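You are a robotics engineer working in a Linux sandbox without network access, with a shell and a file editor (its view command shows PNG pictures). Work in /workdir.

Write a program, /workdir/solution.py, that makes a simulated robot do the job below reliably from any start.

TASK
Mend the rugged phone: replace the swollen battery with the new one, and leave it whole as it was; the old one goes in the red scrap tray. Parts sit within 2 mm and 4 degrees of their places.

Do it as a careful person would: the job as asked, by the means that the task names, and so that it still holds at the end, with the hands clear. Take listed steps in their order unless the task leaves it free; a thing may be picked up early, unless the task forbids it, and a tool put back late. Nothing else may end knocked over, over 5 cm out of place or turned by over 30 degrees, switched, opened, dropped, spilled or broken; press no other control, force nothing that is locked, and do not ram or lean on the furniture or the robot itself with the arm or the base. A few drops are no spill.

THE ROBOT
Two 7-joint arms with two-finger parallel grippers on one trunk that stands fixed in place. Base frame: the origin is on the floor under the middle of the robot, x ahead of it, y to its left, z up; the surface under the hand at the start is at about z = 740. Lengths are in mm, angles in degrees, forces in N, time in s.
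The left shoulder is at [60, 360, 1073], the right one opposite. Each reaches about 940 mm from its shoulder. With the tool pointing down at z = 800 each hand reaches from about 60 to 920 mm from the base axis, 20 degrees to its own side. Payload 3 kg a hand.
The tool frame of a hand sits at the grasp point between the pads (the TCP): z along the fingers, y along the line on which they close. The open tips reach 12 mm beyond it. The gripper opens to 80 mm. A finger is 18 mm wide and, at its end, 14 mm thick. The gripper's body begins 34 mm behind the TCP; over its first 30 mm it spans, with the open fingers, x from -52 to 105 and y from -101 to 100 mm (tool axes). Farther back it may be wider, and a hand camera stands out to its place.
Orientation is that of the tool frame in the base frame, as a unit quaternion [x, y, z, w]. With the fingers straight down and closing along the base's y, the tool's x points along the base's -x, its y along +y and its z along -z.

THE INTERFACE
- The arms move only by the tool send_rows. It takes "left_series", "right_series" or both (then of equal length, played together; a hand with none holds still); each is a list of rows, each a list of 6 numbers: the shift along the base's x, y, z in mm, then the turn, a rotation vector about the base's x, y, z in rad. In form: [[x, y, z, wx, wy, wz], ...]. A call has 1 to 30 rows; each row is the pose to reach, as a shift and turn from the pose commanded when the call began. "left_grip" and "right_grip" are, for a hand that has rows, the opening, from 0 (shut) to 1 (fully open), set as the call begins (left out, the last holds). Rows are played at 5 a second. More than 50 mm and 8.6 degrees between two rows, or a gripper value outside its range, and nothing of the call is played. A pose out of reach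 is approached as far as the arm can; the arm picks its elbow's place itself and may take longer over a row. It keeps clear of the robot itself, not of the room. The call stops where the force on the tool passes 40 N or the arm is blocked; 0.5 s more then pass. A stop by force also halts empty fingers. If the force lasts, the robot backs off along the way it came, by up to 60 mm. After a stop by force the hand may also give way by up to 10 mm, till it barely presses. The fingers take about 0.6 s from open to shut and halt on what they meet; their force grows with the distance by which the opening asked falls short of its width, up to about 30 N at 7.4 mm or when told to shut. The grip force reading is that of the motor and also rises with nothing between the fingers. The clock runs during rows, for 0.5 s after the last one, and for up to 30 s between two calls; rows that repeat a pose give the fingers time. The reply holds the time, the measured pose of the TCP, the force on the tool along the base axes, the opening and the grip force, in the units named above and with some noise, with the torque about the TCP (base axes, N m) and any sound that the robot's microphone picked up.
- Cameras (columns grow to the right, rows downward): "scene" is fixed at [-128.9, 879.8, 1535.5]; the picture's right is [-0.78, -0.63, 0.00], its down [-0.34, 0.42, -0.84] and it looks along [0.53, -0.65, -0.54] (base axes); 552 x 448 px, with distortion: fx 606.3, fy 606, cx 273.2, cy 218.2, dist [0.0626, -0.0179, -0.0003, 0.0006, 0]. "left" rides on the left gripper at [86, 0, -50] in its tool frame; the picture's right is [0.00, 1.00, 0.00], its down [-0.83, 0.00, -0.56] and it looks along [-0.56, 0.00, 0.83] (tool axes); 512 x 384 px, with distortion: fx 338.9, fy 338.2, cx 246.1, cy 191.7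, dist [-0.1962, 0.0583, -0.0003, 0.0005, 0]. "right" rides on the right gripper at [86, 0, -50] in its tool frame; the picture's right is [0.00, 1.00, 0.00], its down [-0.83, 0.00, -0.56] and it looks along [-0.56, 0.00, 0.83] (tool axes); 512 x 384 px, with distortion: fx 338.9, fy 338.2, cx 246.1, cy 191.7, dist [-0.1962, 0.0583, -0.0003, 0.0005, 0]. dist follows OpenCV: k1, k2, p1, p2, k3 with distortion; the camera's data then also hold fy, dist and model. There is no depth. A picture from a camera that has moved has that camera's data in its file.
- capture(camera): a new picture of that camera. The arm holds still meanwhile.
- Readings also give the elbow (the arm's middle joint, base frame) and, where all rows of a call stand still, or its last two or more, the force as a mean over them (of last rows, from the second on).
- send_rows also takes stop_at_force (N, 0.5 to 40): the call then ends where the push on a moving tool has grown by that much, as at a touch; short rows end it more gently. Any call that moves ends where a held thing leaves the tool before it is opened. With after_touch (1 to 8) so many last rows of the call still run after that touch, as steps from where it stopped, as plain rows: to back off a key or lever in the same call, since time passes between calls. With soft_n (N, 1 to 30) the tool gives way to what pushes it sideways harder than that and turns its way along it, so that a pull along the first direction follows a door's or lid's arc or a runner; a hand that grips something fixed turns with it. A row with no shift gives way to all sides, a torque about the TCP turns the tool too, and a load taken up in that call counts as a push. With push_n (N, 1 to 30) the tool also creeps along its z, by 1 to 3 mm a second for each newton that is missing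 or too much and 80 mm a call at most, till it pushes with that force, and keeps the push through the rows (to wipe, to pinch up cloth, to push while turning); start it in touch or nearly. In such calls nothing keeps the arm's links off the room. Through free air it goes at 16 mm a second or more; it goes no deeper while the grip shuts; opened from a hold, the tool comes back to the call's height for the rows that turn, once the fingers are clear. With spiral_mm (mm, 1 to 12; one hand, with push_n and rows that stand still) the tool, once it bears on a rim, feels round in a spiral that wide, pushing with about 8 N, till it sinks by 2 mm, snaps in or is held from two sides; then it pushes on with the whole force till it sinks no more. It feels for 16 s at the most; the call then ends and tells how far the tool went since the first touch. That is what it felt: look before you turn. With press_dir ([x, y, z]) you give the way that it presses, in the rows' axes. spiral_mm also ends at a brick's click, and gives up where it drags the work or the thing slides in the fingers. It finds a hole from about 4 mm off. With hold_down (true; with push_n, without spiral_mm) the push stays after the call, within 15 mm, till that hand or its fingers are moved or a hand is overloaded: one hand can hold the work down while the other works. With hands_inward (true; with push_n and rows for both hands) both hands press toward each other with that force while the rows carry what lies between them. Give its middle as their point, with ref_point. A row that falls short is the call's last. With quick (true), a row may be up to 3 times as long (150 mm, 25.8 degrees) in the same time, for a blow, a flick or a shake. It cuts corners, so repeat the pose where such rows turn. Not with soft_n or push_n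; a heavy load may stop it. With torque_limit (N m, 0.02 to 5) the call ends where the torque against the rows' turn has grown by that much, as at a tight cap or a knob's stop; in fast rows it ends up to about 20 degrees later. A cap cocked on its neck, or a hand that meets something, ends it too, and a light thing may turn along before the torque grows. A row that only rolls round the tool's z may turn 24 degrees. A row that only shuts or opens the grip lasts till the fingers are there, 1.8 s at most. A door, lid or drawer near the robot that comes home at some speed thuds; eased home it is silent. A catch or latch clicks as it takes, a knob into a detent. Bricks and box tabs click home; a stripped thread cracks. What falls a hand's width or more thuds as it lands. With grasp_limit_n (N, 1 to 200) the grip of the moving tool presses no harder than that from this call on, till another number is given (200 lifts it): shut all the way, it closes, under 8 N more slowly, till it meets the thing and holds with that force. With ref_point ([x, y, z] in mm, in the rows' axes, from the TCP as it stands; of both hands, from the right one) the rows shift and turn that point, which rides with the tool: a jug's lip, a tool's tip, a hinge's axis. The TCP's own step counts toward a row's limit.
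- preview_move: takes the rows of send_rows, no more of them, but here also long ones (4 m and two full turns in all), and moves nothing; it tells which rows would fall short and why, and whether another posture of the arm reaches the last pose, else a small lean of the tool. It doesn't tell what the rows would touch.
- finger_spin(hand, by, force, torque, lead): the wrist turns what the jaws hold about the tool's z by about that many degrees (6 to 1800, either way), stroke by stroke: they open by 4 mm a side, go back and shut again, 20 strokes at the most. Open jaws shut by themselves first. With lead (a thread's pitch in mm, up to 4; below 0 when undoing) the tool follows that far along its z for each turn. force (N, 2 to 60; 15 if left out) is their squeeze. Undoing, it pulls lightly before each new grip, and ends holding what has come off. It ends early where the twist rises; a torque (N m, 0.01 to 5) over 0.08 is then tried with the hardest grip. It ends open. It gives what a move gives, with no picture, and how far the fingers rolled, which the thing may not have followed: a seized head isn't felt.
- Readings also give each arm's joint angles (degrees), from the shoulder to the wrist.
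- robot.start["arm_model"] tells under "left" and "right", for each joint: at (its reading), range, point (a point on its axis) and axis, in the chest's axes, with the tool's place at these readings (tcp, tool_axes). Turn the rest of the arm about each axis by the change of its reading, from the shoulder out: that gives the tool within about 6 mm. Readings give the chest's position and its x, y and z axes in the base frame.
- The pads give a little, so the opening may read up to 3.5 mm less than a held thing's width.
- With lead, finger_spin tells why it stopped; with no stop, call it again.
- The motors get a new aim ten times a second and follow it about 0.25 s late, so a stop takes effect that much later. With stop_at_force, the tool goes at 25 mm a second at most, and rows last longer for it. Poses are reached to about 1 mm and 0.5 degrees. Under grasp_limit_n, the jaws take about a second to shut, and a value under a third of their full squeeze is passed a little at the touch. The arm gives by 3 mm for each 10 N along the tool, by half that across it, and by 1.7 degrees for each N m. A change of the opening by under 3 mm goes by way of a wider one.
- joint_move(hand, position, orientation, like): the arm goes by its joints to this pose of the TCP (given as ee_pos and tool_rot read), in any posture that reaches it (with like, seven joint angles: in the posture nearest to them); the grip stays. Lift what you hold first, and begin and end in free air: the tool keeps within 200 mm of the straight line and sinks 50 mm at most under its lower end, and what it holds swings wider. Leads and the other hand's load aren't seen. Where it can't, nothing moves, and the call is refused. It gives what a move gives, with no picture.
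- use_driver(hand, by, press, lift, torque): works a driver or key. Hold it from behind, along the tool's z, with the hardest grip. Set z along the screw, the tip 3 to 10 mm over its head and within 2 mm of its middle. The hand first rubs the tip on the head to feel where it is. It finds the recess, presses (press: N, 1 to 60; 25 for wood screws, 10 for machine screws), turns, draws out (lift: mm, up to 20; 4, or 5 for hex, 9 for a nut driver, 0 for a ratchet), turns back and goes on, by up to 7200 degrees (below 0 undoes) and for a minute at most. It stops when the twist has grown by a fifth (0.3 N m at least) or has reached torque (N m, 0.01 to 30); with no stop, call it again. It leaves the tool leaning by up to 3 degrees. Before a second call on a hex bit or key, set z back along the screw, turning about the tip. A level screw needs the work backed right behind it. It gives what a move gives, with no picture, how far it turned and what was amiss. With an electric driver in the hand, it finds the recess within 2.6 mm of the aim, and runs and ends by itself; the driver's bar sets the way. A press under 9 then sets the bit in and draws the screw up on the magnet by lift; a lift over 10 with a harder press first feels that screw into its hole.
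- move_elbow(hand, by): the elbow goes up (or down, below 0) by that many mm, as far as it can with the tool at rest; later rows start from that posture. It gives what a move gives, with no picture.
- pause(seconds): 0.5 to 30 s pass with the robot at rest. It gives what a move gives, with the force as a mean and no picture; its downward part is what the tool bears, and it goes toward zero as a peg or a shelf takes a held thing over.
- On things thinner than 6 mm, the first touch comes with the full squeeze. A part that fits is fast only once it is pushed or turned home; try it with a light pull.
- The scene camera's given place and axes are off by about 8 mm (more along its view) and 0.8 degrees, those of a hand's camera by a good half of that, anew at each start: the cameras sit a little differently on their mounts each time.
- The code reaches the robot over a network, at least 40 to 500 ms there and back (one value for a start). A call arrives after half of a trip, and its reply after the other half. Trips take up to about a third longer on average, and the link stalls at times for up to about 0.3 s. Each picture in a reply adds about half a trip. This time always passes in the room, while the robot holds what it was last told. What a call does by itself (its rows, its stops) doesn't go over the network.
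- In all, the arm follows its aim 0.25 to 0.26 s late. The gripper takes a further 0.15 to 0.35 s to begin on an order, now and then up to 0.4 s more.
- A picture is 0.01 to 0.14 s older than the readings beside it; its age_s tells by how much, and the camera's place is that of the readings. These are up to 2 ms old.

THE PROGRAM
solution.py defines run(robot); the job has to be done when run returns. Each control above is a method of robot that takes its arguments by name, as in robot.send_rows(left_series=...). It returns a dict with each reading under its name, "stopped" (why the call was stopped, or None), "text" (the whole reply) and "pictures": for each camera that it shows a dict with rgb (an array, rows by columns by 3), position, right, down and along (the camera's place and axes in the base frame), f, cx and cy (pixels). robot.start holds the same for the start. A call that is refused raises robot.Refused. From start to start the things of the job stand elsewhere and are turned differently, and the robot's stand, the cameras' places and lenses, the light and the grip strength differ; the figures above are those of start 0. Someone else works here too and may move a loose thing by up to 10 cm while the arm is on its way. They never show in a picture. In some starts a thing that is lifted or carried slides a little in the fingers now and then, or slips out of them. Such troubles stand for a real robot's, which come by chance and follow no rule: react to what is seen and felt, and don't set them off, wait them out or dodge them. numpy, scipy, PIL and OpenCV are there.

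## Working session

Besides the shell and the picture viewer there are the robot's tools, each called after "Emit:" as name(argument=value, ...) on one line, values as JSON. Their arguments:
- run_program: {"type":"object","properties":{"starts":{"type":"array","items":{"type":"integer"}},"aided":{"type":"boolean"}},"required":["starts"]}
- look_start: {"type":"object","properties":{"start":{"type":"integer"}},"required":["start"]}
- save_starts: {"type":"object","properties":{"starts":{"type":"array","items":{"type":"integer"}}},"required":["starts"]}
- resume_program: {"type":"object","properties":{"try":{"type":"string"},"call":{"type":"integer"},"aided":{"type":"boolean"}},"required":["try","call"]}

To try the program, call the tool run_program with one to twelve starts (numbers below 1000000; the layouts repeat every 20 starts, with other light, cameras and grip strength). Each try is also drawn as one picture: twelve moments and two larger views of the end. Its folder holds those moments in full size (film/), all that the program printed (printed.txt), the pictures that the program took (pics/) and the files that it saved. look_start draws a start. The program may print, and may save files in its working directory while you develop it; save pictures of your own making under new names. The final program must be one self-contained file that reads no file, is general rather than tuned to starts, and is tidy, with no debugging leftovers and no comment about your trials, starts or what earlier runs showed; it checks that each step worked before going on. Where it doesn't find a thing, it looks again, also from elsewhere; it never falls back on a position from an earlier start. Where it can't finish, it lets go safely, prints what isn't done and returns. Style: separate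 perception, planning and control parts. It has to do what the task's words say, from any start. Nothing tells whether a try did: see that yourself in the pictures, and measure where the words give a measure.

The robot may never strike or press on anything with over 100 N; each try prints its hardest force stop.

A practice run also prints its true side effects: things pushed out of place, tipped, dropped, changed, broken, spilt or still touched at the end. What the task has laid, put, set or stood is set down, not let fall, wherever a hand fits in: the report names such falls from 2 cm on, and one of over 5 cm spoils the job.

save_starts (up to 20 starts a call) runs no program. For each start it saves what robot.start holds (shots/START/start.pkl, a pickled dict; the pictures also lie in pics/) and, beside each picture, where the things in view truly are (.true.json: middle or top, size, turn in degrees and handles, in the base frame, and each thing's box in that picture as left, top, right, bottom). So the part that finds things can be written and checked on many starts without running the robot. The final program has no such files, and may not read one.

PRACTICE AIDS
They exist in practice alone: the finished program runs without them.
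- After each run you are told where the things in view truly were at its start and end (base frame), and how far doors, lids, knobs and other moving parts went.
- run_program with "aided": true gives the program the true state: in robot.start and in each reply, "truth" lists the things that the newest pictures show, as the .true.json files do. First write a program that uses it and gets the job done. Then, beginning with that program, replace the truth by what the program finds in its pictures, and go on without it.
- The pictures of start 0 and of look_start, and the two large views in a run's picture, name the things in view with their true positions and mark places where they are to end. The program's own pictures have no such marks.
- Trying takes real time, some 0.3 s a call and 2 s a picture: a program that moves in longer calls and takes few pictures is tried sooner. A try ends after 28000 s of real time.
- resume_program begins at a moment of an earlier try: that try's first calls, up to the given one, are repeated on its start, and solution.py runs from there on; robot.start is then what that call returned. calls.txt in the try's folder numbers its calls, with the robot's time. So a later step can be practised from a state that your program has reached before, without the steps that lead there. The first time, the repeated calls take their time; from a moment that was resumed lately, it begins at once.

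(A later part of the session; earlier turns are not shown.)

```bash
cd /workdir && cat src/c_perception.py
```

```text
# ---------------------------------------------------------------- perception

# Hue's middle and half width in degrees, and the least saturation.
PAINTS = {"olive": (76, 38, 0.11), "green": (146, 28, 0.22), "orange": (22, 12, 0.6), "red": (358, 14, 0.4),
          "blue": (208, 18, 0.33)}


def given_camera(picture):
    axes = np.array([picture["right"], picture["down"], picture["along"]], float).T
    return Pose(picture["position"], Rotation.from_matrix(axes))


class View:
    """One picture with its camera. `mount` corrects the camera's given place; `hidden` are solids before it."""

    def __init__(self, picture, mount=np.zeros(6), hidden=()):
        self.picture = picture
        self.rgb = picture["rgb"].astype(np.float32) / 255
        self.hsv = cv2.cvtColor(cv2.GaussianBlur(self.rgb, (0, 0), 1.0), cv2.COLOR_RGB2HSV)
        self.given = given_camera(picture)
        self.focal = np.array([picture["f"], picture.get("fy", picture["f"])], float)
        self._paints = {}
        self.hidden = hidden
        self.remount(mount)

    def remount(self, mount):
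        self.camera = self.given.nudged(mount)
        self.hide(self.hidden)

    def hide(self, solids):
        self.hidden = solids
        self.clear = np.zeros(self.rgb.shape[:2], np.float32)
        self.clear[2:-2, 2:-2] = 1
        for solid in solids:
            cv2.fillConvexPoly(self.clear, cv2.convexHull(self.project(solid).astype(np.int32)), 0)

    def project(self, points, camera=None):
        camera = camera or self.camera
        local = (np.asarray(points, float) - camera.p) @ camera.r.as_matrix()
        depth = np.maximum(local[..., 2], 1.0)
        x, y = local[..., 0] / depth, local[..., 1] / depth
        k1, k2, p1, p2, k3 = self.picture.get("dist", np.zeros(5))
        r2 = np.minimum(x * x + y * y, 2.0)
        radial = 1 + r2 * (k1 + r2 * (k2 + r2 * k3))
        bent = np.stack([x * radial + 2 * p1 * x * y + p2 * (r2 + 2 * x * x),
                         y * radial + 2 * p2 * x * y + p1 * (r2 + 2 * y * y)], -1)
        return np.clip(bent * self.focal + (self.picture["cx"], self.picture["cy"]), -5000, 5000)

    def paint(self, name):
        """How much each pixel is of that colour, from 0 to 1."""
        if name not in self._paints:
            hue, saturation, value = cv2.split(self.hsv)
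            if name == "pale":
                warm = ramp(abs(wrapped(hue - 32)), 26, 18) * ramp(saturation, 0.62, 0.52)
                share = np.maximum(warm, ramp(saturation, 0.16, 0.08)) * ramp(value, 0.24, 0.32)
            else:
                middle, width, least = PAINTS[name]
                share = (ramp(abs(wrapped(hue - middle)), width + 3, width - 3)
                         * ramp(saturation, least - 0.04, least + 0.04) * ramp(value, 0.04, 0.09))
            self._paints[name] = share.astype(np.float32)
        return self._paints[name]

    @staticmethod
    def sample(layer, pixels):
        pixels = pixels.astype(np.float32)
        return cv2.remap(layer, pixels[..., 0], pixels[..., 1], cv2.INTER_LINEAR)

    def pixels_per_mm(self, point):
        return self.focal[0] / np.linalg.norm(point - self.camera.p)


@dataclass
class Matches:
    """Model edges in sight, and how far across its course (pixels, outward) the picture shows each."""
    edges: np.ndarray
    pixels: np.ndarray
    normals: np.ndarray
    offsets: np.ndarray
    found: np.ndarray

    def misfit(self, view, pose, camera=None):
        gap = view.project(pose.apply(self.edges[self.found, :3]), camera) - self.pixels[self.found]
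        return np.sum(gap * self.normals[self.found], 1) - self.offsets[self.found]


def edges_in_sight(view, model, pose):
    """The edges that the camera sees, their pixels and outward normals, and whether a side face adjoins."""
    points, foot = model[:, :3], model[:, 5] == FOOT
    inward = np.c_[model[:, 3:5], np.zeros(len(points))]
    side_seen = np.sum((pose.inverse().apply(view.camera.p) - points) * inward, 1) < 0
    pixels = view.project(pose.apply(points))
    along = view.project(pose.apply(points + 0.2 * np.cross(inward, [0, 0, 1]))) - pixels
    inside = view.project(pose.apply(points + 0.2 * np.where(foot[:, None], [0, 0, 1], inward))) - pixels
    normals = unit(along[:, ::-1] * (1, -1))
    normals *= np.where(np.sum(normals * inside, 1) > 0, -1, 1)[:, None]
    keep = (side_seen | ~foot) & (view.sample(view.clear, pixels[None])[0] > 0.99)
    return model[keep], pixels[keep], normals[keep], side_seen[keep]


def profiles(view, layer, pixels, normals, steps):
    """A layer's values across each edge, averaged over a short stretch along it."""
    track = pixels[:, None] + steps[None, :, None] * normals[:, None]
    beside = 1.2 * normals[:, None, ::-1] * (1, -1)
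    return sum(view.sample(layer, track + k * beside) for k in (-1, 0, 1)) / 3


def best_peaks(score, steps, least):
    """Each row's highest peak, near ones preferred: its place between the steps, and whether there is one."""
    peak = (score[:, 1:-1] >= score[:, :-2]) & (score[:, 1:-1] >= score[:, 2:]) & (score[:, 1:-1] > least)
    peak &= (score[:, :-2] != 0) & (score[:, 2:] != 0)
    best = np.argmax(score[:, 1:-1] * peak * np.exp(-0.5 * (steps[1:-1] / steps[-1]) ** 2), 1)
    rows = np.arange(len(score))
    before, at, after = (score[rows, best + k] for k in range(3))
    between = np.clip(0.5 * (before - after) / np.minimum(before - 2 * at + after, -1e-6), -0.5, 0.5)
    return steps[best + 1] + between * (steps[1] - steps[0]), peak[rows, best]


def match_paint(view, thing, pose, reach):
    """Where the thing's colour ends, within `reach` pixels of its top rim. On a side face it may end anywhere."""
    seen, pixels, normals, side_seen = edges_in_sight(view, thing.edges[thing.edges[:, 5] == TOP], pose)
    if len(seen) == 0:
        return Matches(seen, pixels, normals, np.zeros(0), np.zeros(0, bool))
    side = np.sum((view.project(pose.apply(seen[:, :3] * (1, 1, 0))) - pixels) * normals, 1) * side_seen
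    flank = 5
    steps = np.arange(-int(reach) - 1 - flank, int(reach) + 2 + flank, dtype=float)
    paint = profiles(view, view.paint(thing.paint), pixels, normals, steps)
    clear = profiles(view, view.clear, pixels, normals, steps) > 0.99
    drop = cv2.filter2D(paint, -1, np.sign(np.arange(flank, -flank - 1, -1))[None] / flank)
    score = drop[:, flank:-flank] * (clear[:, :-2 * flank] & clear[:, 2 * flank:])
    offsets, found = best_peaks(score, steps[flank:-flank], 0.3)
    on_side = (offsets > 0) & (offsets < side)
    return Matches(seen, pixels, normals, offsets - side * (offsets > 0), found & ~on_side)


def match_slopes(view, thing, pose, reach):
    """Where the picture changes most steeply, within `reach` pixels of each rim and mark."""
    seen, pixels, normals, side_seen = edges_in_sight(view, thing.edges, pose)
    if len(seen) == 0:
        return Matches(seen, pixels, normals, np.zeros(0), np.zeros(0, bool))
    flank, kinds = 5, seen[:, 5:]
    half = int(2 * reach) + 1 + flank
    steps = np.arange(-half, half + 1) / 2
    paint = profiles(view, view.paint(thing.paint), pixels, normals, steps)
    clear = profiles(view, view.clear, pixels, normals, steps) > 0.99
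    shade = profiles(view, view.rgb, pixels, normals, steps)
    shade /= shade.mean((1, 2), keepdims=True) + 0.15
    slope = shade[:, flank - 2:-flank - 2] - shade[:, flank + 2:-flank + 2]
    inner, outer = paint[:, :-2 * flank], paint[:, 2 * flank:]
    crease = (kinds == TOP) & side_seen[:, None]
    rim = np.linalg.norm(slope, axis=2) * ramp(inner - outer * ~crease, 0.1, 0.35)
    score = np.select([kinds == LIGHT, kinds == DARK], [0.58 * slope.sum(2), -0.58 * slope.sum(2)], rim)
    offsets, found = best_peaks(score * (clear[:, :-2 * flank] & clear[:, 2 * flank:]), steps[flank:-flank], 0.04)
    return Matches(seen, pixels, normals, offsets, found)


def robust_solve(misfit, start, spread, scale):
    """Gauss-Newton on misfit(x), blind to outliers beyond a few `scale`; x is held to 0 within `spread`."""
    x = np.array(start, float)
    free = np.flatnonzero(spread)
    errors = misfit(x)
    jacobian = np.stack([(misfit(x + 0.01 * np.eye(len(x))[k]) - errors) / 0.01 for k in free], 1)
    prior = np.asarray(spread, float)[free] ** -2
    change = np.zeros(len(free))
    for widening in (4, 2, 1, 1, 1):
        rest = errors + jacobian @ change
        weights = 1 / (1 + (rest / (scale * widening)) ** 2) ** 2 / (3 * scale) ** 2
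        change = -np.linalg.solve(jacobian.T @ (weights[:, None] * jacobian) + np.diag(prior),
                                  jacobian.T @ (weights * errors) + prior * x[free])
    x[free] += change
    return x


@dataclass
class Sighting:
    """A fitted pose, and the share of the model's edges that the pictures confirm there."""
    pose: Pose
    quality: float


# How far a pose may differ from its guess: x, y, z in mm and turns about them in degrees; 0 is fixed.
LYING = (20, 20, 0, 0, 0, 20)
LOOSE = (20, 20, 20, 15, 15, 20)
GRIPPED = (6, 2, 8, 0.7, 8, 1.5)


def fit(views, thing, guess, spread=LYING, reach=6.0):
    """Draws a guessed pose, good to `reach` mm, onto the edges in one or more pictures."""
    step = np.zeros(6)
    stages = [(match_paint, mm) for mm in (reach, reach, reach / 2, reach / 2) if mm > 2]
    stages += [(match_slopes, min(mm, reach)) for mm in (2.4, 1.5, 1.0, 0.6)]
    for match, mm in stages:
        pose = guess.nudged(step)
        spans = [max(mm * view.pixels_per_mm(pose.p), 2.0) for view in views]
        matches = [match(view, thing, pose, span) for view, span in zip(views, spans)]
        if sum(m.found.sum() for m in matches) < 8:
            return Sighting(pose, 0.0)
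        step = robust_solve(lambda x: np.concatenate([m.misfit(view, guess.nudged(x))
                                                      for view, m in zip(views, matches)]),
                            step, spread, 0.3 * np.mean(spans))
    return judged(views, thing, guess.nudged(step))


def judged(views, thing, pose):
    agrees = []
    for view in views:
        span = max(0.4 * view.pixels_per_mm(pose.p), 1.0)
        matches = match_slopes(view, thing, pose, 2 * span)
        agrees += list(matches.found & (abs(matches.offsets) < span))
    return Sighting(pose, sum(agrees) / max(len(agrees), 40))


def best_fit(views, thing, guess, spread=LYING):
    """Like fit, from several starts: rims, side faces and ribs run alike and can be taken for one another."""
    best = fit(views, thing, guess, spread, reach=2.0)
    for shift, reach in ((0, 7), (-4, 2), (4, 2), (-7, 5), (7, 5)):
        if best.quality > 0.93:
            break
        other = fit(views, thing, guess.nudged([shift, 0, 0, 0, 0, 0]), spread, reach)
        if other.quality > best.quality + 0.02:
            best = other
    return best


def likely_poses(view, thing, centre, radius, count=3):
    """Level poses round `centre` where a patch of the thing's colour has its size and shape."""
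    top = thing.edges[thing.edges[:, 5] == TOP]
    middle, half = (top[:, 0].max() + top[:, 0].min()) / 2, np.ptp(top[:, :2], axis=0) / 2
    cell = max(2.5, half.min() / 14)
    rise = np.array([0, 0, thing.size[2] / 2])
    ticks = np.arange(-radius, radius + cell / 2, cell)
    grid = np.stack([*np.meshgrid(ticks, ticks), np.zeros((len(ticks),) * 2)], -1) + centre + rise
    pixels = view.project(grid)
    layer = (view.sample(view.paint(thing.paint), pixels) - 0.3) * view.sample(view.clear, pixels)
    span = np.ceil(np.hypot(*half) / cell) + 4
    x, y = np.meshgrid(*[np.arange(-span, span + 1)] * 2)
    yaws, scores = np.arange(-90, 90, 7.5), []
    for angle in np.radians(yaws):
        beyond = np.maximum(abs(x * np.cos(angle) + y * np.sin(angle)) - half[0] / cell,
                            abs(y * np.cos(angle) - x * np.sin(angle)) - half[1] / cell)
        inside, ring = ramp(beyond, 0.4, -0.4), ramp(beyond, 0.4, 1.2) * ramp(beyond, 3.6, 2.8)
        scores.append(cv2.filter2D(layer, -1, inside / inside.sum() - ring / ring.sum(),
                                   borderType=cv2.BORDER_CONSTANT))
    score, turn = np.max(scores, 0), np.argmax(scores, 0)
    poses = []
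    for _ in range(count):
        at = np.unravel_index(np.argmax(score), score.shape)
        if score[at] > 0.25:
            poses += [Pose.level(*(grid[at] - rise), yaws[turn[at]] + flip) @ Pose((-middle, 0, 0))
                      for flip in ((0,) if thing.symmetric else (0, 180))]
        score[np.linalg.norm(grid - grid[at], axis=2) < half.max()] = 0
    return poses


def best_sighting(view, thing, guesses, spread=LYING, plausible=lambda pose: True):
    """The best of the fits from these guesses; it stops at one that leaves no doubt."""
    best = Sighting(Pose(), 0.0)
    for guess in guesses:
        sighting = best_fit([view], thing, guess, spread)
        if sighting.quality > best.quality and plausible(sighting.pose):
            best = sighting
        if best.quality > 0.93:
            break
    return best


def calibrate(views, thing, guess):
    """The hand camera's mount error and the thing's pose, from pictures of it taken from several sides."""
    matches = []
    for view in views:
        alone = fit([view], thing, guess, (20, 20, 10, 1, 1, 3), reach=14)
        matches.append(match_slopes(view, thing, alone.pose, 2.0))
    spread = (8, 8, 8, 1, 1, 1, 30, 30, 3, 0, 0, 10)
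    x = np.zeros(12)
    for scale in (12, 3, 1, 0.7, 0.7):
        x = robust_solve(lambda v: np.concatenate([m.misfit(view, guess.nudged(v[6:]), view.given.nudged(v[:6]))
                                                   for view, m in zip(views, matches)]), x, spread, scale)
        if scale <= 1:
            for view in views:
                view.remount(x[:6])
            matches = [match_slopes(view, thing, guess.nudged(x[6:]), 2.0) for view in views]
    return x[:6], judged(views, thing, guess.nudged(x[6:]))


def corners_of(part):
    length, width, height = part.size
    return [(x * length / 2, y * width / 2, z) for x in (-1, 1) for y in (-1, 1) for z in (0, height)]


def finger_solids(tool, opening):
    """Corners of solids that enclose the two fingers, for a tool pose and an opening."""
    solids = []
    for side in (-1, 1):
        tip = [(x, side * (opening / 2 + y), z) for x in (-11, 11) for y in (-2.5, 17) for z in (-12, 14)]
        root = [(x, side * (opening / 2 + y), z) for x in (-14, 14) for y, z in
                ((4, -12), (16, 0), (14, -34), (40, -34))]
        solids += [tool.apply(tip), tool.apply(root)]
    return solids


class Scene:
    """What is known of the workplace: where each thing was last seen, and which parts sit in the phone."""

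    def __init__(self):
        self.poses = {}
        self.inside = [OLD_BATTERY, LID, COVER]
        self.first_overview = None
        self.rests = None
        self.decoys = []

    @property
    def mat(self):
        return self.poses[PHONE].p[2] - DECK_OVER_MAT

    @property
    def loose(self):
        return [part for part in PARTS if part not in self.inside]

    def pose(self, thing):
        return self.poses[PHONE if thing in self.inside else thing]

    def model(self, thing):
        """The cover, when on, shows as one shape with the phone."""
        return CLOSED_PHONE if thing in (PHONE, COVER) and COVER in self.inside else thing

    def plausible(self, thing, pose):
        if any(other is thing and np.linalg.norm((pose.p - place)[:2]) < 15 for other, place in self.decoys):
            return False
        x, y, z = self.poses[PHONE].inverse().apply(pose.p)
        sunk_in_phone = thing is not PHONE and -52 < x < 84 and abs(y) < 25 and z < -4
        return not sunk_in_phone and pose.p[2] > self.mat - BOARD.size[2] - 6 and pose.tilt < 60

    def survey(self, view, things):
        """Notes roughly where these things are in a picture from afar; returns those that it doesn't show."""
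        missing = []
        for thing in things:
            height = self.poses[PHONE].p[2] if thing is PHONE else self.mat + 4 * (thing is not TRAY)
            guesses = likely_poses(view, self.model(thing), np.r_[self.poses[BOARD].p[:2], height], 330)
            if thing in self.poses and self.poses[thing].tilt < 1:
                guesses.insert(0, self.poses[thing])
            if thing in PARTS:
                guesses.append(self.poses[PHONE])
            sighting = best_sighting(view, self.model(thing), guesses, LYING, lambda pose: self.plausible(
                thing, pose.shifted(z=max(0.0, self.poses[PHONE].p[2] - pose.p[2]))))
            if sighting.quality < 0.5:
                missing.append(thing)
            elif thing not in self.poses or np.abs(self.poses[thing].step_to(sighting.pose)).max() > 3:
                self.poses[thing] = sighting.pose
        return missing

    def examine(self, views, thing):
        """The thing's exact pose from near pictures, or None if the last of them doesn't show it."""
        model, known = self.model(thing), self.pose(thing)
        spread = LYING if thing is PHONE or thing in self.inside else LOOSE
        sighting = best_fit(views[-1:], model, known, spread)
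        if sighting.quality < 0.8 or not self.plausible(thing, sighting.pose):
            heights = [known.p[2]] if spread is LYING else [self.mat + 3, self.mat + 20]
            guesses = [known] + [pose for height in heights
                                 for pose in likely_poses(views[-1], model, np.r_[known.p[:2], height], 130, 2)]
            sighting = best_sighting(views[-1], model, guesses, spread, lambda pose: self.plausible(thing, pose))
        if sighting.quality < (0.45 if thing is OLD_BATTERY else 0.55):
            return None
        if len(views) > 1 and np.abs(known.step_to(sighting.pose)).max() < 3:
            sighting = fit(views, model, sighting.pose, spread, reach=1.5)
        pose = self.settled(views[-1], model, sighting) if spread is LOOSE else sighting.pose
        self.poses[PHONE if model is CLOSED_PHONE else thing] = pose
        return pose

    def settled(self, view, thing, sighting):
        """Lays a sighting flat on the nearest surface, if the picture agrees as well with that."""
        pose = sighting.pose
        levels = self.mat + np.array([-BOARD.size[2], 0, TRAY_FLOOR, RESTS_OVER_MAT, DECK_OVER_MAT])
        level = levels[np.argmin(abs(levels - pose.p[2]))]
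        if pose.tilt > 5 or abs(level - pose.p[2]) > 4:
            return pose
        ray = pose.p - view.camera.p
        flat = Pose.level(*(pose.p + ray * (level - pose.p[2]) / ray[2]), pose.yaw)
        lying = fit([view], thing, flat, LYING, reach=1.5)
        return lying.pose if lying.quality > sighting.quality - 0.08 else pose

    def bare_mat(self, points):
        """Whether these points showed as plain mat before the work began."""
        view = self.first_overview
        return view.sample(view.paint("blue"), view.project(points)[None]).mean() > 0.97


def hold_in(view, part, tool, expected):
    """The tool's pose in the frame of the part that it holds, or None if the picture doesn't show that part."""
    guess = tool @ expected.inverse()
    crosswise = abs(expected.r.apply([0, 1, 0])[0]) > 0.7
    spread = np.array(GRIPPED)[[1, 0, 2, 4, 3, 5]] if crosswise else GRIPPED
    sighting = best_fit([view], part, guess, spread)
    if sighting.quality < 0.7:
        slid = [guess.nudged([0, 0, -drop, 0, lean, 0]) for drop, lean in ((4, 0), (8, 0), (3, 10), (3, -10))]
        sighting = max(sighting, best_sighting(view, part, slid, spread), key=lambda s: s.quality)
    return sighting.pose.inverse() @ tool if sighting.quality > 0.45 else None


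def sits_home(view, part, phone):
    """Whether the picture shows the part flat and true in its seat."""
    sighting = best_fit([view], part, phone, (4, 4, 2, 2, 2, 4))
    lying = fit([view], part, sighting.pose, (4, 4, 0, 0, 0, 4), reach=1.0)
    x, y, z, roll, pitch, yaw = phone.step_to(lying.pose)
    return sighting.quality > 0.6 and np.hypot(x, y) < 1.9 and abs(z) < 2 and np.hypot(roll, pitch) < 2 and abs(yaw) < 3
```

```bash
cd /workdir && cat src/d_planning.py
```

```text
# ---------------------------------------------------------------- planning
# A hold is the tool's pose in the frame of the part that it grips.

DOWN = Rotation.from_quat([0, 1, 0, 0])
FINGERTIP = 12.2
CARRY_OVER_DECK = 23.0
HEADINGS = {"left": (-165, 52), "right": (-52, 165)}


def hand_pose(position, heading, pitch=0.0):
    return Pose(position, Rotation.from_euler("yz", [pitch, heading], degrees=True) * DOWN)


def heading_of(tool):
    return Pose(rotation=tool.r * DOWN.inv()).yaw


def within_wrist(side, heading):
    low, high = HEADINGS[side]
    return low <= wrapped(heading) <= high


def easy_heading(side, yaw):
    """The heading along a line of this yaw that the wrist reaches best."""
    return min((wrapped(yaw + flip) for flip in (0, 180) if within_wrist(side, yaw + flip)), key=abs)


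def plain_hold(part, shift=0.0, depth=None, turn=0.0):
    """Fingers down on two sides of the part, `shift` along those sides from their middle."""
    height = part.size[2] - (depth or part.depth) + FINGERTIP
    return Pose.level(0, 0, height, turn) @ Pose((shift, 0, 0), DOWN)


def span_of(part, hold):
    """The part's width between the fingers."""
    return part.size[0] if abs(hold.r.apply([0, 1, 0])[0]) > 0.7 else part.size[1]


def hand_points(opening):
    """Points on the fingers and under the gripper's body, in the tool frame."""
    fingers = [(x, side * (opening / 2 + share * (14 + 0.72 * max(0, up - 10))), FINGERTIP - up)
               for x in (-9, 0, 9) for side in (-1, 1) for share in np.linspace(0, 1, 6)
               for up in (0, 6, 12, 18, 25, 33, 42)]
    palm = [(x, y, -34) for x in np.linspace(-52, 105, 6) for y in np.linspace(-101, 101, 7)]
    return np.array(fingers + palm)


def blocks_of(thing):
    length, width, height = thing.size
    own = [(-length / 2, length / 2, -width / 2, width / 2, 0, height)]
    return np.array({PHONE: PHONE_BLOCKS, TRAY: TRAY_BLOCKS}.get(thing, own), float)


def obstacles(scene, part):
    """Poses and blocks of all that stands on the mat, apart from this part."""
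    things = [thing for thing in (PHONE, TRAY, *PARTS) if thing is not part]
    rests = [(scene.rests, np.array([(-24, 24, -16, 16, -RESTS_OVER_MAT, 0)], float))] if scene.rests else []
    return [(scene.pose(thing), blocks_of(thing)) for thing in things] + rests


def clearance(points, solids):
    """The least distance from points to solids; below 0 where a point is inside one."""
    least = np.inf
    for pose, blocks in solids:
        local = pose.inverse().apply(points)[:, None]
        beyond = np.maximum(blocks[:, 0::2] - local, local - blocks[:, 1::2])
        least = min(least, (np.linalg.norm(np.maximum(beyond, 0), axis=2) + np.minimum(beyond.max(2), 0)).min())
    return least


def hand_clearance(scene, part, tool, opening):
    board = scene.poses[BOARD]
    floors = [(Pose.level(*board.p[:2], scene.mat, board.yaw),
               np.array([(-140, 140, -200, 200, -50, 0), (-900, 900, -900, 900, -50, -BOARD.size[2])], float))]
    return clearance(tool.apply(hand_points(opening)), obstacles(scene, part) + floors)


def footprint(thing, pose, margin=0.0):
    blocks = blocks_of(thing)
    low, high = blocks[:, [0, 2]].min(0), blocks[:, [1, 3]].max(0)
    centre = pose.apply(np.r_[(low + high) / 2, 0])
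    return tuple(map(float, centre[:2])), tuple(map(float, high - low + 2 * margin)), pose.yaw


def overlap(one, other):
    return cv2.rotatedRectangleIntersection(one, other)[0] != cv2.INTERSECT_NONE


def in_tray(scene, part):
    x, y, z = scene.poses[TRAY].inverse().apply(scene.pose(part).p)
    return part in scene.loose and abs(x) < 26 and abs(y) < 34 and z < 8 and scene.pose(part).tilt < 10


def astray(scene, part):
    """Whether a loose part lies on or against something else."""
    pose = scene.poses[part]
    under = [PHONE, TRAY] + [other for other in scene.loose if scene.poses[other].p[2] < pose.p[2] - 1]
    return pose.tilt > 5 or any(overlap(footprint(part, pose, -3), footprint(other, scene.poses[other]))
                                for other in under)


def next_step(scene):
    """What to do next and with which part, or None when all is done."""
    count = len(scene.inside)
    opening_up = scene.inside != MENDED[:count]
    scrapped = in_tray(scene, OLD_BATTERY)
    due = MENDED[count] if scrapped and not opening_up and count < len(MENDED) else None
    for part in sorted(scene.loose, key=lambda part: -scene.poses[part].p[2]):
        if part is OLD_BATTERY and not scrapped:
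            return "scrap", part
        if part not in (OLD_BATTERY, due) and astray(scene, part):
            return "park", part
    if opening_up:
        return "scrap" if scene.inside[-1] is OLD_BATTERY else "park", scene.inside[-1]
    return ("fit", due) if due else None


def plan_grip(scene, side, part, pose, bound_for=None):
    """The hold and opening that keep the hand clearest of all else, here and where the part is bound for."""
    length, width, _ = part.size
    straightening = Pose(rotation=pose.r.inv() * Pose.level(0, 0, 0, pose.yaw).r)
    options = []
    for turn, shift, depth, gap, upright in itertools.product(
            (0, 180, 90, -90), (0, -3, 3, -8, 8, -14, 14), (part.depth, 8, 6, 4), (8, 4), (0, 0.5, 1)):
        span, run = (length, width) if turn % 180 else (width, length)
        if span + gap > 78 or abs(shift) > run / 2 - 8 or depth > part.depth or (upright and pose.tilt < 5):
            continue
        tips = plain_hold(part, shift, depth, turn) @ Pose((0, 0, FINGERTIP))
        lean = Rotation.from_rotvec(upright * straightening.r.as_rotvec())
        hold = Pose(tips.p, lean * tips.r) @ Pose((0, 0, -FINGERTIP))
        heading = heading_of(pose @ hold)
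        if within_wrist(side, heading):
            cost = (0.15 * abs(shift) + 0.4 * (part.depth - depth) + 0.3 * (8 - gap) + 0.1 * upright * pose.tilt
                    + 8 * bool(turn % 180) + 2 * (turn == 180 and not part.symmetric) + 0.005 * abs(heading))
            options.append((cost, hold, span + gap))
    best = (np.inf, None, None)
    for cost, hold, opening in sorted(options, key=lambda option: option[0]):
        if cost >= best[0]:
            break
        for place, weight in ((pose, 6), (bound_for, 2)):
            if place is not None:
                cost += weight * max(0.0, 1.8 - hand_clearance(scene, part, place @ hold, opening))
        best = min(best, (cost, hold, opening), key=lambda option: option[0])
    return best[1:]


def plan_seating(scene, side, part, hold):
    """The part's pose in the phone if this hold can put it there, else None."""
    seats = [scene.poses[PHONE]] + [scene.poses[PHONE] @ HALF_TURN] * part.symmetric
    for seat in seats:
        tool = seat @ hold
        if (within_wrist(side, heading_of(tool)) and abs(wrapped(heading_of(tool) - scene.poses[PHONE].yaw)) < 20
                and np.linalg.norm(hold.p[:2]) < 12 and Pose(rotation=tool.r * DOWN.inv()).tilt < 8
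                and hand_clearance(scene, part, tool, span_of(part, hold) + 4) > 0.3):
            return seat
    return None


def plan_parking(scene, side, part, hold):
    """A pose on the bare mat, near the phone and in line with it, with room for the fingers."""
    phone, others = scene.poses[PHONE], obstacles(scene, part)
    taken = [footprint(thing, scene.poses[thing]) for thing in (PHONE, TRAY, *scene.loose) if thing is not part]
    length, width, _ = part.size
    underside = np.array([(x, y, 0) for x in np.linspace(-length / 2 - 5, length / 2 + 5, 16)
                          for y in np.linspace(-width / 2 - 5, width / 2 + 5, 10)])
    fingers = np.vstack([grip.apply(hand_points(span_of(part, grip) + 8)) for grip in (hold, plain_hold(part))])
    outward = 1 if side == "left" else -1
    offsets = sorted(itertools.product(range(-110, 111, 10), range(-180, 181, 10)),
                     key=lambda d: abs(d[1]) + 0.5 * d[0] - 0.1 * outward * d[1])
    turns = sorted(range(-180, 180, 15), key=lambda t: min(abs(t), 181 - abs(t)) if part.symmetric else abs(t))
    turns = [turn for turn in turns if within_wrist(side, heading_of(Pose.level(0, 0, 0, phone.yaw + turn) @ hold))]
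    for margin, turn, offset in itertools.product((10, 4), turns[:4], offsets):
        pose = Pose.level(*(phone.p[:2] + offset), scene.mat, phone.yaw + turn)
        if (not any(overlap(footprint(part, pose, margin), other) for other in taken)
                and scene.bare_mat(pose.apply(underside)) and clearance(pose.apply(fingers), others) > 0.6 * margin):
            return pose
    return None


def plan_scrapping(scene, side, hold):
    """The old battery's pose in the middle of the tray, the fingers closing along the tray's longer side."""
    tray = scene.poses[TRAY]
    yaw = easy_heading(side, tray.yaw) - heading_of(hold)
    middle = Pose.level(*tray.p[:2], tray.p[2] + TRAY_FLOOR, yaw)
    return middle @ Pose(-0.5 * hold.p * (1, 1, 0))
```

```bash
cd /workdir && cat src/e_control.py
```

```text
# ---------------------------------------------------------------- control

class Mishap(Exception):
    """A step didn't work; the hand backs off and the job is planned anew."""


class Arm:
    """One arm with its camera. All moves start from the measured pose."""

    def __init__(self, robot, side):
        self.robot, self.side, self.reading = robot, side, robot.start
        self.mount = np.zeros(6)
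        self.catches = COVER.catch
        self.camera = self.pose.inverse() @ given_camera(robot.start["pictures"][side])
        self.pictures_taken = 1

    @property
    def pose(self):
        return Pose(self.reading[f"{self.side}_ee_pos"], Rotation.from_quat(self.reading[f"{self.side}_tool_rot"]))

    @property
    def opening(self):
        return self.reading[f"{self.side}_grip_width"]

    @property
    def touched(self):
        """Whether the last call ended against something."""
        reason = self.reading["stopped"] or ""
        return bool(reason) and "left the tool" not in reason

    def listen(self, reply):
        """Counts the phone's catches that hold: each snaps as it takes and pops as it lets go."""
        for line in reply["text"].splitlines():
            if line.startswith("heard"):
                self.catches = int(np.clip(self.catches + line.count("snap") - line.count("pop"), 0, COVER.catch))

    def play(self, rows, opening=None, **options):
        rows = [[float(value) for value in row] + [0.0] * (6 - len(row)) for row in rows]
        if opening is not None:
            options[f"{self.side}_grip"] = float(np.clip(opening / 80, 0, 1))
        self.reading = self.robot.send_rows(**{f"{self.side}_series": rows}, **options)
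        self.listen(self.reading)

    def stay(self, rows, opening=None, **options):
        self.play([(0, 0, 0)] * rows, opening, **options)

    def move_by(self, shift, stride, rest=0, **options):
        count = int(np.clip(np.ceil(np.linalg.norm(shift) / stride), 1, 30 - rest))
        self.play([np.multiply(shift, min(k / count, 1)) for k in range(1, count + 1 + rest)], **options)

    def step_toward(self, goal, stride=40.0, rest=1, gain=1.0, **options):
        """One call along the straight way to the goal, the wrist turning through its middle range."""
        start = self.pose
        shift = (goal.p - start.p) * (gain, gain, 1)
        turn = heading_of(goal) - heading_of(start)
        lean = (Rotation.from_euler("z", -turn, degrees=True) * goal.r * start.r.inv()).as_rotvec()
        count = int(np.ceil(max(np.linalg.norm(shift) / stride, (abs(turn) + np.degrees(np.linalg.norm(lean))) / 8, 1)))
        shares = np.minimum(np.arange(1, count + 1 + rest) / count, 1)[:20]
        self.play([np.r_[share * shift, (Rotation.from_euler("z", share * turn, degrees=True)
                                         * Rotation.from_rotvec(share * lean)).as_rotvec()] for share in shares], **options)

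    def move_to(self, goal, stride=40.0, **options):
        """Goes to a pose in free air."""
        for _ in range(6):
            self.step_toward(goal, stride, **options)
            if self.touched:
                raise Mishap("the hand met something on its way")
            gap = self.pose.step_to(goal)
            if np.linalg.norm(gap[:3]) < 4.5 and np.linalg.norm(gap[3:]) < 2:
                return
        raise Mishap("the arm doesn't reach the place")

    def rise_to(self, height, stride=15.0):
        for _ in range(2):
            if self.pose.p[2] < height - 3:
                self.move_by((0, 0, height - self.pose.p[2]), stride)

    def aim_at(self, target, distance, heading, pitch):
        """Sets the camera at this distance from a target, looking at it."""
        camera = hand_pose((0, 0, 0), heading, pitch) @ self.camera
        self.move_to(hand_pose(target - camera.apply([0, 0, distance]), heading, pitch), opening=80)

    def look(self, holding=False):
        """A picture, and the tool's pose as it was taken. A held part's edges show before the fingers."""
        reply = self.robot.capture(camera=self.side)
        self.listen(reply)
        picture = reply["pictures"][self.side]
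        self.pictures_taken += 1
        drift = self.camera.step_to(self.pose.inverse() @ given_camera(picture))
        self.camera = self.camera.nudged(drift / min(self.pictures_taken, 12))
        tool = given_camera(picture) @ self.camera.inverse()
        return View(picture, self.mount, [] if holding else finger_solids(tool, self.opening)), tool

    def weight(self):
        """The mean downward pull on the tool."""
        self.stay(10)
        return -self.reading.get(f"{self.side}_mean force", self.reading[f"{self.side}_force"])[2]


class Repair:
    """The job: one hand does all the work, the other stands aside."""

    def __init__(self, robot):
        self.robot, self.scene = robot, Scene()
        self.arm = self.held = self.hold = None
        self.misfits = {part: 0 for part in MENDED}

    # -- looking

    def find_board(self):
        """Finds the repair board, and gives the work to the arm on its side."""
        centre, board = np.array([550, 0, TABLE_HEIGHT]), None
        arms = {side: Arm(self.robot, side) for side in HEADINGS}
        views = itertools.chain([View(self.robot.start["pictures"]["scene"])], self.sweep(arms))
        for view in views:
            board = next(iter(likely_poses(view, BOARD, centre, 600, 1)), None)
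            if board is not None:
                break
        if board is None:
            raise Mishap("the repair board is nowhere to be seen")
        self.scene.poses[BOARD] = board
        self.arm = arms.pop("left" if board.p[1] > 0 else "right")
        (side, idle), = arms.items()
        idle.move_to(hand_pose((380, board.p[1] + (430 if side == "left" else -430), 1150), 0))

    @staticmethod
    def sweep(arms):
        for y, (side, arm) in itertools.product((250, 150), arms.items()):
            arm.move_to(hand_pose((500, y if side == "left" else -y, 1180), 0, 20))
            yield arm.look()[0]

    def overviews(self):
        """Pictures of the whole board: first from above its middle, then from elsewhere."""
        board = self.scene.poses[BOARD].p + (0, 0, BOARD.size[2])
        self.arm.rise_to(board[2] + 110)
        for x, y, distance in ((0, 0, 440), (-40, 110, 330), (-40, -110, 330), (50, 0, 330)):
            self.arm.aim_at(board + (x, y, 0), distance, 0, 20)
            yield self.arm.look()[0]

    def survey(self):
        missing = [PHONE, TRAY] + self.scene.loose
        for view in self.overviews():
            missing = self.scene.survey(view, missing)
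            if not missing:
                return
        raise Mishap("not to be seen: " + ", ".join(thing.name for thing in missing))

    def calibrate_camera(self):
        """Finds the phone, and from several pictures of it how the hand's camera really sits."""
        scene, arm = self.scene, self.arm
        inward = 1 if arm.side == "left" else -1
        for overview in self.overviews():
            deck = scene.poses[BOARD].p + (0, 0, BOARD.size[2] + DECK_OVER_MAT)
            rough = best_sighting(overview, CLOSED_PHONE, likely_poses(overview, CLOSED_PHONE, deck, 250))
            if rough.quality < 0.4:
                continue
            views = []
            for heading, pitch, distance in ((0, 22, 190), (45, 0, 170), (0, -15, 170), (-80, 0, 160), (0, 0, 165)):
                arm.aim_at(rough.pose.apply([15.6, 0, 14]), distance, heading * inward, pitch)
                views.append(arm.look()[0])
            guesses = likely_poses(views[0], CLOSED_PHONE, rough.pose.p, 80, 1)
            near = best_sighting(views[0], CLOSED_PHONE, guesses, (20, 20, 20, 1, 1, 20))
            mount, phone = calibrate(views, CLOSED_PHONE, Pose.level(*near.pose.p[:2], deck[2], near.pose.yaw))
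            if phone.quality > 0.75:
                arm.mount, scene.poses[PHONE] = mount, phone.pose
                return
        raise Mishap("the phone is nowhere to be seen")

    def take_stock(self):
        scene = self.scene
        scene.first_overview = view = next(self.overviews())
        guesses = likely_poses(view, BOARD, np.r_[scene.poses[BOARD].p[:2], scene.mat - BOARD.size[2]], 300, 1)
        board = best_sighting(view, BOARD, guesses)
        if board.quality > 0.4:
            scene.poses[BOARD] = board.pose
        if scene.survey(view, [TRAY, NEW_BATTERY]):
            self.survey()
        scene.rests = Pose.level(*scene.poses[NEW_BATTERY].p[:2], scene.mat + RESTS_OVER_MAT,
                                 scene.poses[NEW_BATTERY].yaw)

    def inspect(self, thing):
        """Looks at a thing from close above until its pose is known exactly; returns the picture."""
        scene, arm = self.scene, self.arm
        for attempt in range(5):
            known = scene.pose(thing)
            heading = easy_heading(arm.side, known.yaw)
            ahead = 0 if thing is PHONE or thing in scene.inside else -5
            above = Pose.level(*known.p, heading).apply([ahead, 0, 125 if thing is TRAY else 90])
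            arm.rise_to(scene.mat + 80)
            arm.move_to(hand_pose(above, heading), opening=80)
            view = arm.look()[0]
            pose = scene.examine([view], thing)
            if pose is None:
                if attempt > 0 and thing in scene.loose:
                    scene.decoys.append((thing, known.p))
                self.survey()
            elif np.linalg.norm(pose.p - known.p) < 20 and abs(wrapped(2 * (pose.yaw - known.yaw))) < 40:
                return view
        raise Mishap(f"the {thing.name} can't be made out")

    # -- gripping and carrying

    def check_hold(self, see=True):
        """Makes sure that the part is still in the fingers, and sees how it sits there now."""
        part, arm = self.held, self.arm
        self.scene.poses[part] = arm.pose @ self.hold.inverse()
        if abs(arm.opening - span_of(part, self.hold)) > 4.5:
            self.held = None
            raise Mishap(f"the {part.name} is not in the fingers")
        if see:
            view, tool = arm.look(holding=True)
            self.hold = hold_in(view, part, tool, self.hold) or self.hold
            return view

    def pick(self, part, bound_for=None):
        scene, arm = self.scene, self.arm
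        for _ in range(4):
            view = self.inspect(part)
            pose = scene.pose(part) if part not in scene.inside else scene.poses.get(part, scene.pose(part))
            pose = scene.poses[PHONE] if scene.model(part) is CLOSED_PHONE else pose
            hold, opening = plan_grip(scene, arm.side, part, pose, bound_for)
            arm.move_to(pose @ hold @ Pose((0, 0, -part.depth - 12)), opening=opening)
            again = scene.examine([view, arm.look()[0]], part)
            if again is not None and np.abs(pose.step_to(again)).max() < 3:
                break
        else:
            raise Mishap(f"the {part.name} doesn't stay in its place")
        grip = again @ hold
        arm.step_toward(grip, stride=4, rest=0, gain=0.7, stop_at_force=4)
        if (grip.inverse() @ arm.pose).p[2] < -2.5:
            if arm.touched:
                raise Mishap(f"the fingers met something beside the {part.name}")
            arm.step_toward(grip, stride=2, rest=0, gain=0.7, stop_at_force=4)
        reached = again.inverse() @ arm.pose
        arm.stay(5, opening=0)
        self.held, self.hold = part, Pose(reached.p - hold.r.apply([0, 1, 0]) * (reached.p @ hold.r.apply([0, 1, 0])), hold.r)
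        if part in scene.inside:
            scene.inside.remove(part)
        self.check_hold(see=False)
        if part.catch and np.linalg.norm(again.p - scene.poses[PHONE].p) < 4:
            self.loosen(part)
        self.lift()

    def loosen(self, part):
        """Frees a snapped-on part by a slight twist while lifting, so that the phone stays in its holder."""
        arm = self.arm
        seated = arm.pose
        for angle in np.radians([1.3, -1.9, 2.4, -2.9, 3.3]):
            arm.play([(0, 0, up, 0, 0, share * angle)
                      for up, share in [(0.4, 0.5), (0.9, 1), (1.5, 1), (2.3, 0.5)] + [(3, 0)] * 3])
            arm.move_by((0, 0, max(0.5, seated.p[2] + 3.5 - arm.pose.p[2])), 2, rest=1)
            self.check_hold(see=False)
            if arm.catches < part.catch:
                return
            arm.step_toward(seated, stride=1.5, rest=0, stop_at_force=2)
        arm.move_by((0, 0, 6), 2)
        if arm.weight() > 1.1:
            arm.step_toward(seated, stride=1.5, rest=0, stop_at_force=2)
            self.release()
            raise Mishap(f"the {part.name} doesn't come off")
        arm.catches = part.catch - 1

    def lift(self):
        """Raises the part till its lowest corner clears all on the mat, however it slides in the fingers."""
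        for attempt in range(4):
            lowest = (self.arm.pose @ self.hold.inverse()).apply(corners_of(self.held))[:, 2].min()
            lacking = self.scene.poses[PHONE].p[2] + CARRY_OVER_DECK - lowest
            if attempt > 0 and lacking < 3:
                return
            self.arm.move_by((0, 0, max(lacking, 3)), 8, rest=1)
            self.check_hold()

    def carry(self, place):
        """Brings the part over a place, level and feeling for anything in its way; returns a picture from there."""
        height = max(self.scene.poses[PHONE].p[2] + CARRY_OVER_DECK, (self.arm.pose @ self.hold.inverse()).p[2] - 3)
        goal = place.shifted(z=height - place.p[2]) @ self.hold
        for _ in range(6):
            self.arm.step_toward(goal, stride=12, stop_at_force=4)
            touched = self.arm.touched
            self.check_hold(see=False)
            if touched:
                self.check_hold()
                self.lift()
                goal = goal.shifted(z=max(4.0, self.arm.pose.p[2] - goal.p[2]))
            elif np.abs(self.arm.pose.step_to(goal)).max() < 4.5:
                return self.check_hold()
        raise Mishap(f"the way of the {self.held.name} is blocked")

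    def lower(self, level):
        """Lowers the part till it rests on something, at that level or higher."""
        arm = self.arm
        for _ in range(3):
            foot = (arm.pose @ self.hold.inverse()).p[2]
            arm.move_by((0, 0, min(level - foot, 0) - 5), 4, stop_at_force=2)
            touched = arm.touched
            self.check_hold(see=False)
            if touched:
                return

    def release(self):
        arm = self.arm
        arm.stay(4, opening=span_of(self.held, self.hold) + 8)
        self.held = None
        arm.move_by(arm.pose.r.apply([0, 0, -25]), 12)

    # -- the steps

    def lay_aside(self):
        part = self.held
        place = plan_parking(self.scene, self.arm.side, part, self.hold)
        if place is None:
            raise Mishap(f"there is no room for the {part.name}")
        self.carry(place)
        self.lower(place.p[2])
        self.release()
        self.scene.poses[part] = Pose.level(*self.scene.poses[part].p[:2], place.p[2], self.scene.poses[part].yaw)
        self.inspect(part)

    def park(self, part):
        self.pick(part)
        self.lay_aside()

    def scrap(self, part):
        scene = self.scene
        self.inspect(TRAY)
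        self.pick(part)
        for _ in range(3):
            known, place = scene.poses[TRAY], plan_scrapping(scene, self.arm.side, self.hold)
            view = self.carry(place)
            view.hide([(self.arm.pose @ self.hold.inverse()).apply(corners_of(part))]
                      + finger_solids(self.arm.pose, self.arm.opening))
            tray = best_sighting(view, TRAY, [known] + likely_poses(view, TRAY, known.p, 150, 1))
            if tray.quality < 0.4:
                break
            scene.poses[TRAY] = tray.pose
            if np.linalg.norm(tray.pose.p - known.p) < 4 and abs(wrapped(2 * (tray.pose.yaw - known.yaw))) < 10:
                self.lower(place.p[2])
                self.release()
                self.inspect(part)
                return
        raise Mishap("the scrap tray is not where it was")

    def fit(self, part):
        scene, arm = self.scene, self.arm
        self.inspect(PHONE)
        self.pick(part, bound_for=scene.poses[PHONE])
        seat = plan_seating(scene, arm.side, part, self.hold)
        if seat is not None:
            self.carry(seat)
            seat = plan_seating(scene, arm.side, part, self.hold)
        if seat is None:
            self.lay_aside()
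            return
        self.insert(seat)
        self.press_home()
        self.release()
        scene.poses[part] = seat
        view = self.inspect(PHONE)
        if sits_home(view, part, scene.poses[PHONE]) and arm.catches >= part.catch:
            scene.inside.append(part)
            return
        self.misfits[part] += 1
        if scene.inside and (self.misfits[part] % 2 == 0 or arm.catches < scene.inside[-1].catch):
            scene.poses[scene.inside.pop()] = scene.poses[PHONE]
        raise Mishap(f"the {part.name} didn't go home")

    def insert(self, seat):
        """Lowers the part into its seat; where it lands on a rim, it feels round for the way in."""
        arm = self.arm
        short_of_head = -1.5 if self.held is COVER else 0
        for _ in range(3):
            arm.move_to(seat @ Pose((short_of_head, 0, 11)) @ self.hold, stride=4)
            self.check_hold()
            for height in (7, 5.5):
                arm.step_toward(seat @ Pose((0, 0, height)) @ self.hold, stride=1.5, gain=0.7, stop_at_force=3)
                if arm.touched:
                    break
            self.lower_into(seat)
            if self.height_over(seat) > 2:
                self.check_hold()
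            if self.height_over(seat) > 2:
                arm.stay(6, push_n=8, spiral_mm=3)
                self.check_hold()
            if self.height_over(seat) < 2.2:
                return
            arm.move_by((0, 0, 6), 3)
        self.lift()
        raise Mishap(f"the {self.held.name} doesn't find its seat")

    def lower_into(self, seat):
        self.arm.move_by((0, 0, -max(self.height_over(seat), 0) - 4), 1.5, stop_at_force=2)
        self.check_hold(see=False)

    def height_over(self, seat):
        return (self.arm.pose @ self.hold.inverse()).p[2] - seat.p[2]

    def press_home(self):
        """Pushes steadily, giving way to the sides, till the catch has taken and the part is right down."""
        part, arm = self.held, self.arm
        for force in (16, 24) if part.catch else (5,):
            arm.stay(9, push_n=force, soft_n=1)
            if arm.catches >= part.catch:
                break
        arm.stay(4, push_n=2, soft_n=1)
        self.check_hold(see=False)

    # -- the whole job

    def put_down_safely(self):
        """Lays down what the hand holds, on a free spot or else where it is, and raises the hand."""
        if self.held is not None:
            try:
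                self.lift()
                self.lay_aside()
            except Mishap:
                if self.held is not None:
                    self.lower(self.scene.mat - BOARD.size[2])
                    self.release()
        self.arm.rise_to(self.scene.poses[BOARD].p[2] + 120)

    def verify(self):
        """A last look at the tray and the phone; what is amiss goes back on the list."""
        self.inspect(OLD_BATTERY)
        self.inspect(TRAY)
        self.inspect(PHONE)
        if self.arm.catches < COVER.catch:
            self.scene.poses[self.scene.inside.pop()] = self.scene.poses[PHONE]

    def work(self):
        self.find_board()
        self.calibrate_camera()
        self.take_stock()
        actions = {"park": self.park, "scrap": self.scrap, "fit": self.fit}
        mishaps, in_doubt = 0, False
        for _ in range(40):
            try:
                if in_doubt:
                    self.put_down_safely()
                    self.survey()
                    in_doubt = False
                if next_step(self.scene) is None:
                    self.verify()
                step = next_step(self.scene)
                if step is None:
                    return
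                actions[step[0]](step[1])
            except (Mishap, self.robot.Refused) as mishap:
                print(f"Trying again: {mishap}.")
                mishaps, in_doubt = mishaps + 1, True
                if mishaps > 14:
                    break
        raise Mishap("too much went wrong")

    def undone(self):
        scene = self.scene
        left = [f"fit the {part.name}" for count, part in enumerate(MENDED, 1) if scene.inside[:count] != MENDED[:count]]
        if OLD_BATTERY in scene.inside or not in_tray(scene, OLD_BATTERY):
            left.insert(0, "put the swollen battery in the scrap tray")
        return left


def run(robot):
    repair = Repair(robot)
    try:
        repair.work()
        print("The phone is mended and closed; the swollen battery lies in the scrap tray.")
    except (Mishap, robot.Refused) as mishap:
        print(f"Stopped: {mishap}. Still to do: {'; '.join(repair.undone()) or 'a last check'}.")
    finally:
        if repair.arm is not None:
            with contextlib.suppress(Mishap, robot.Refused):
                repair.put_down_safely()
```

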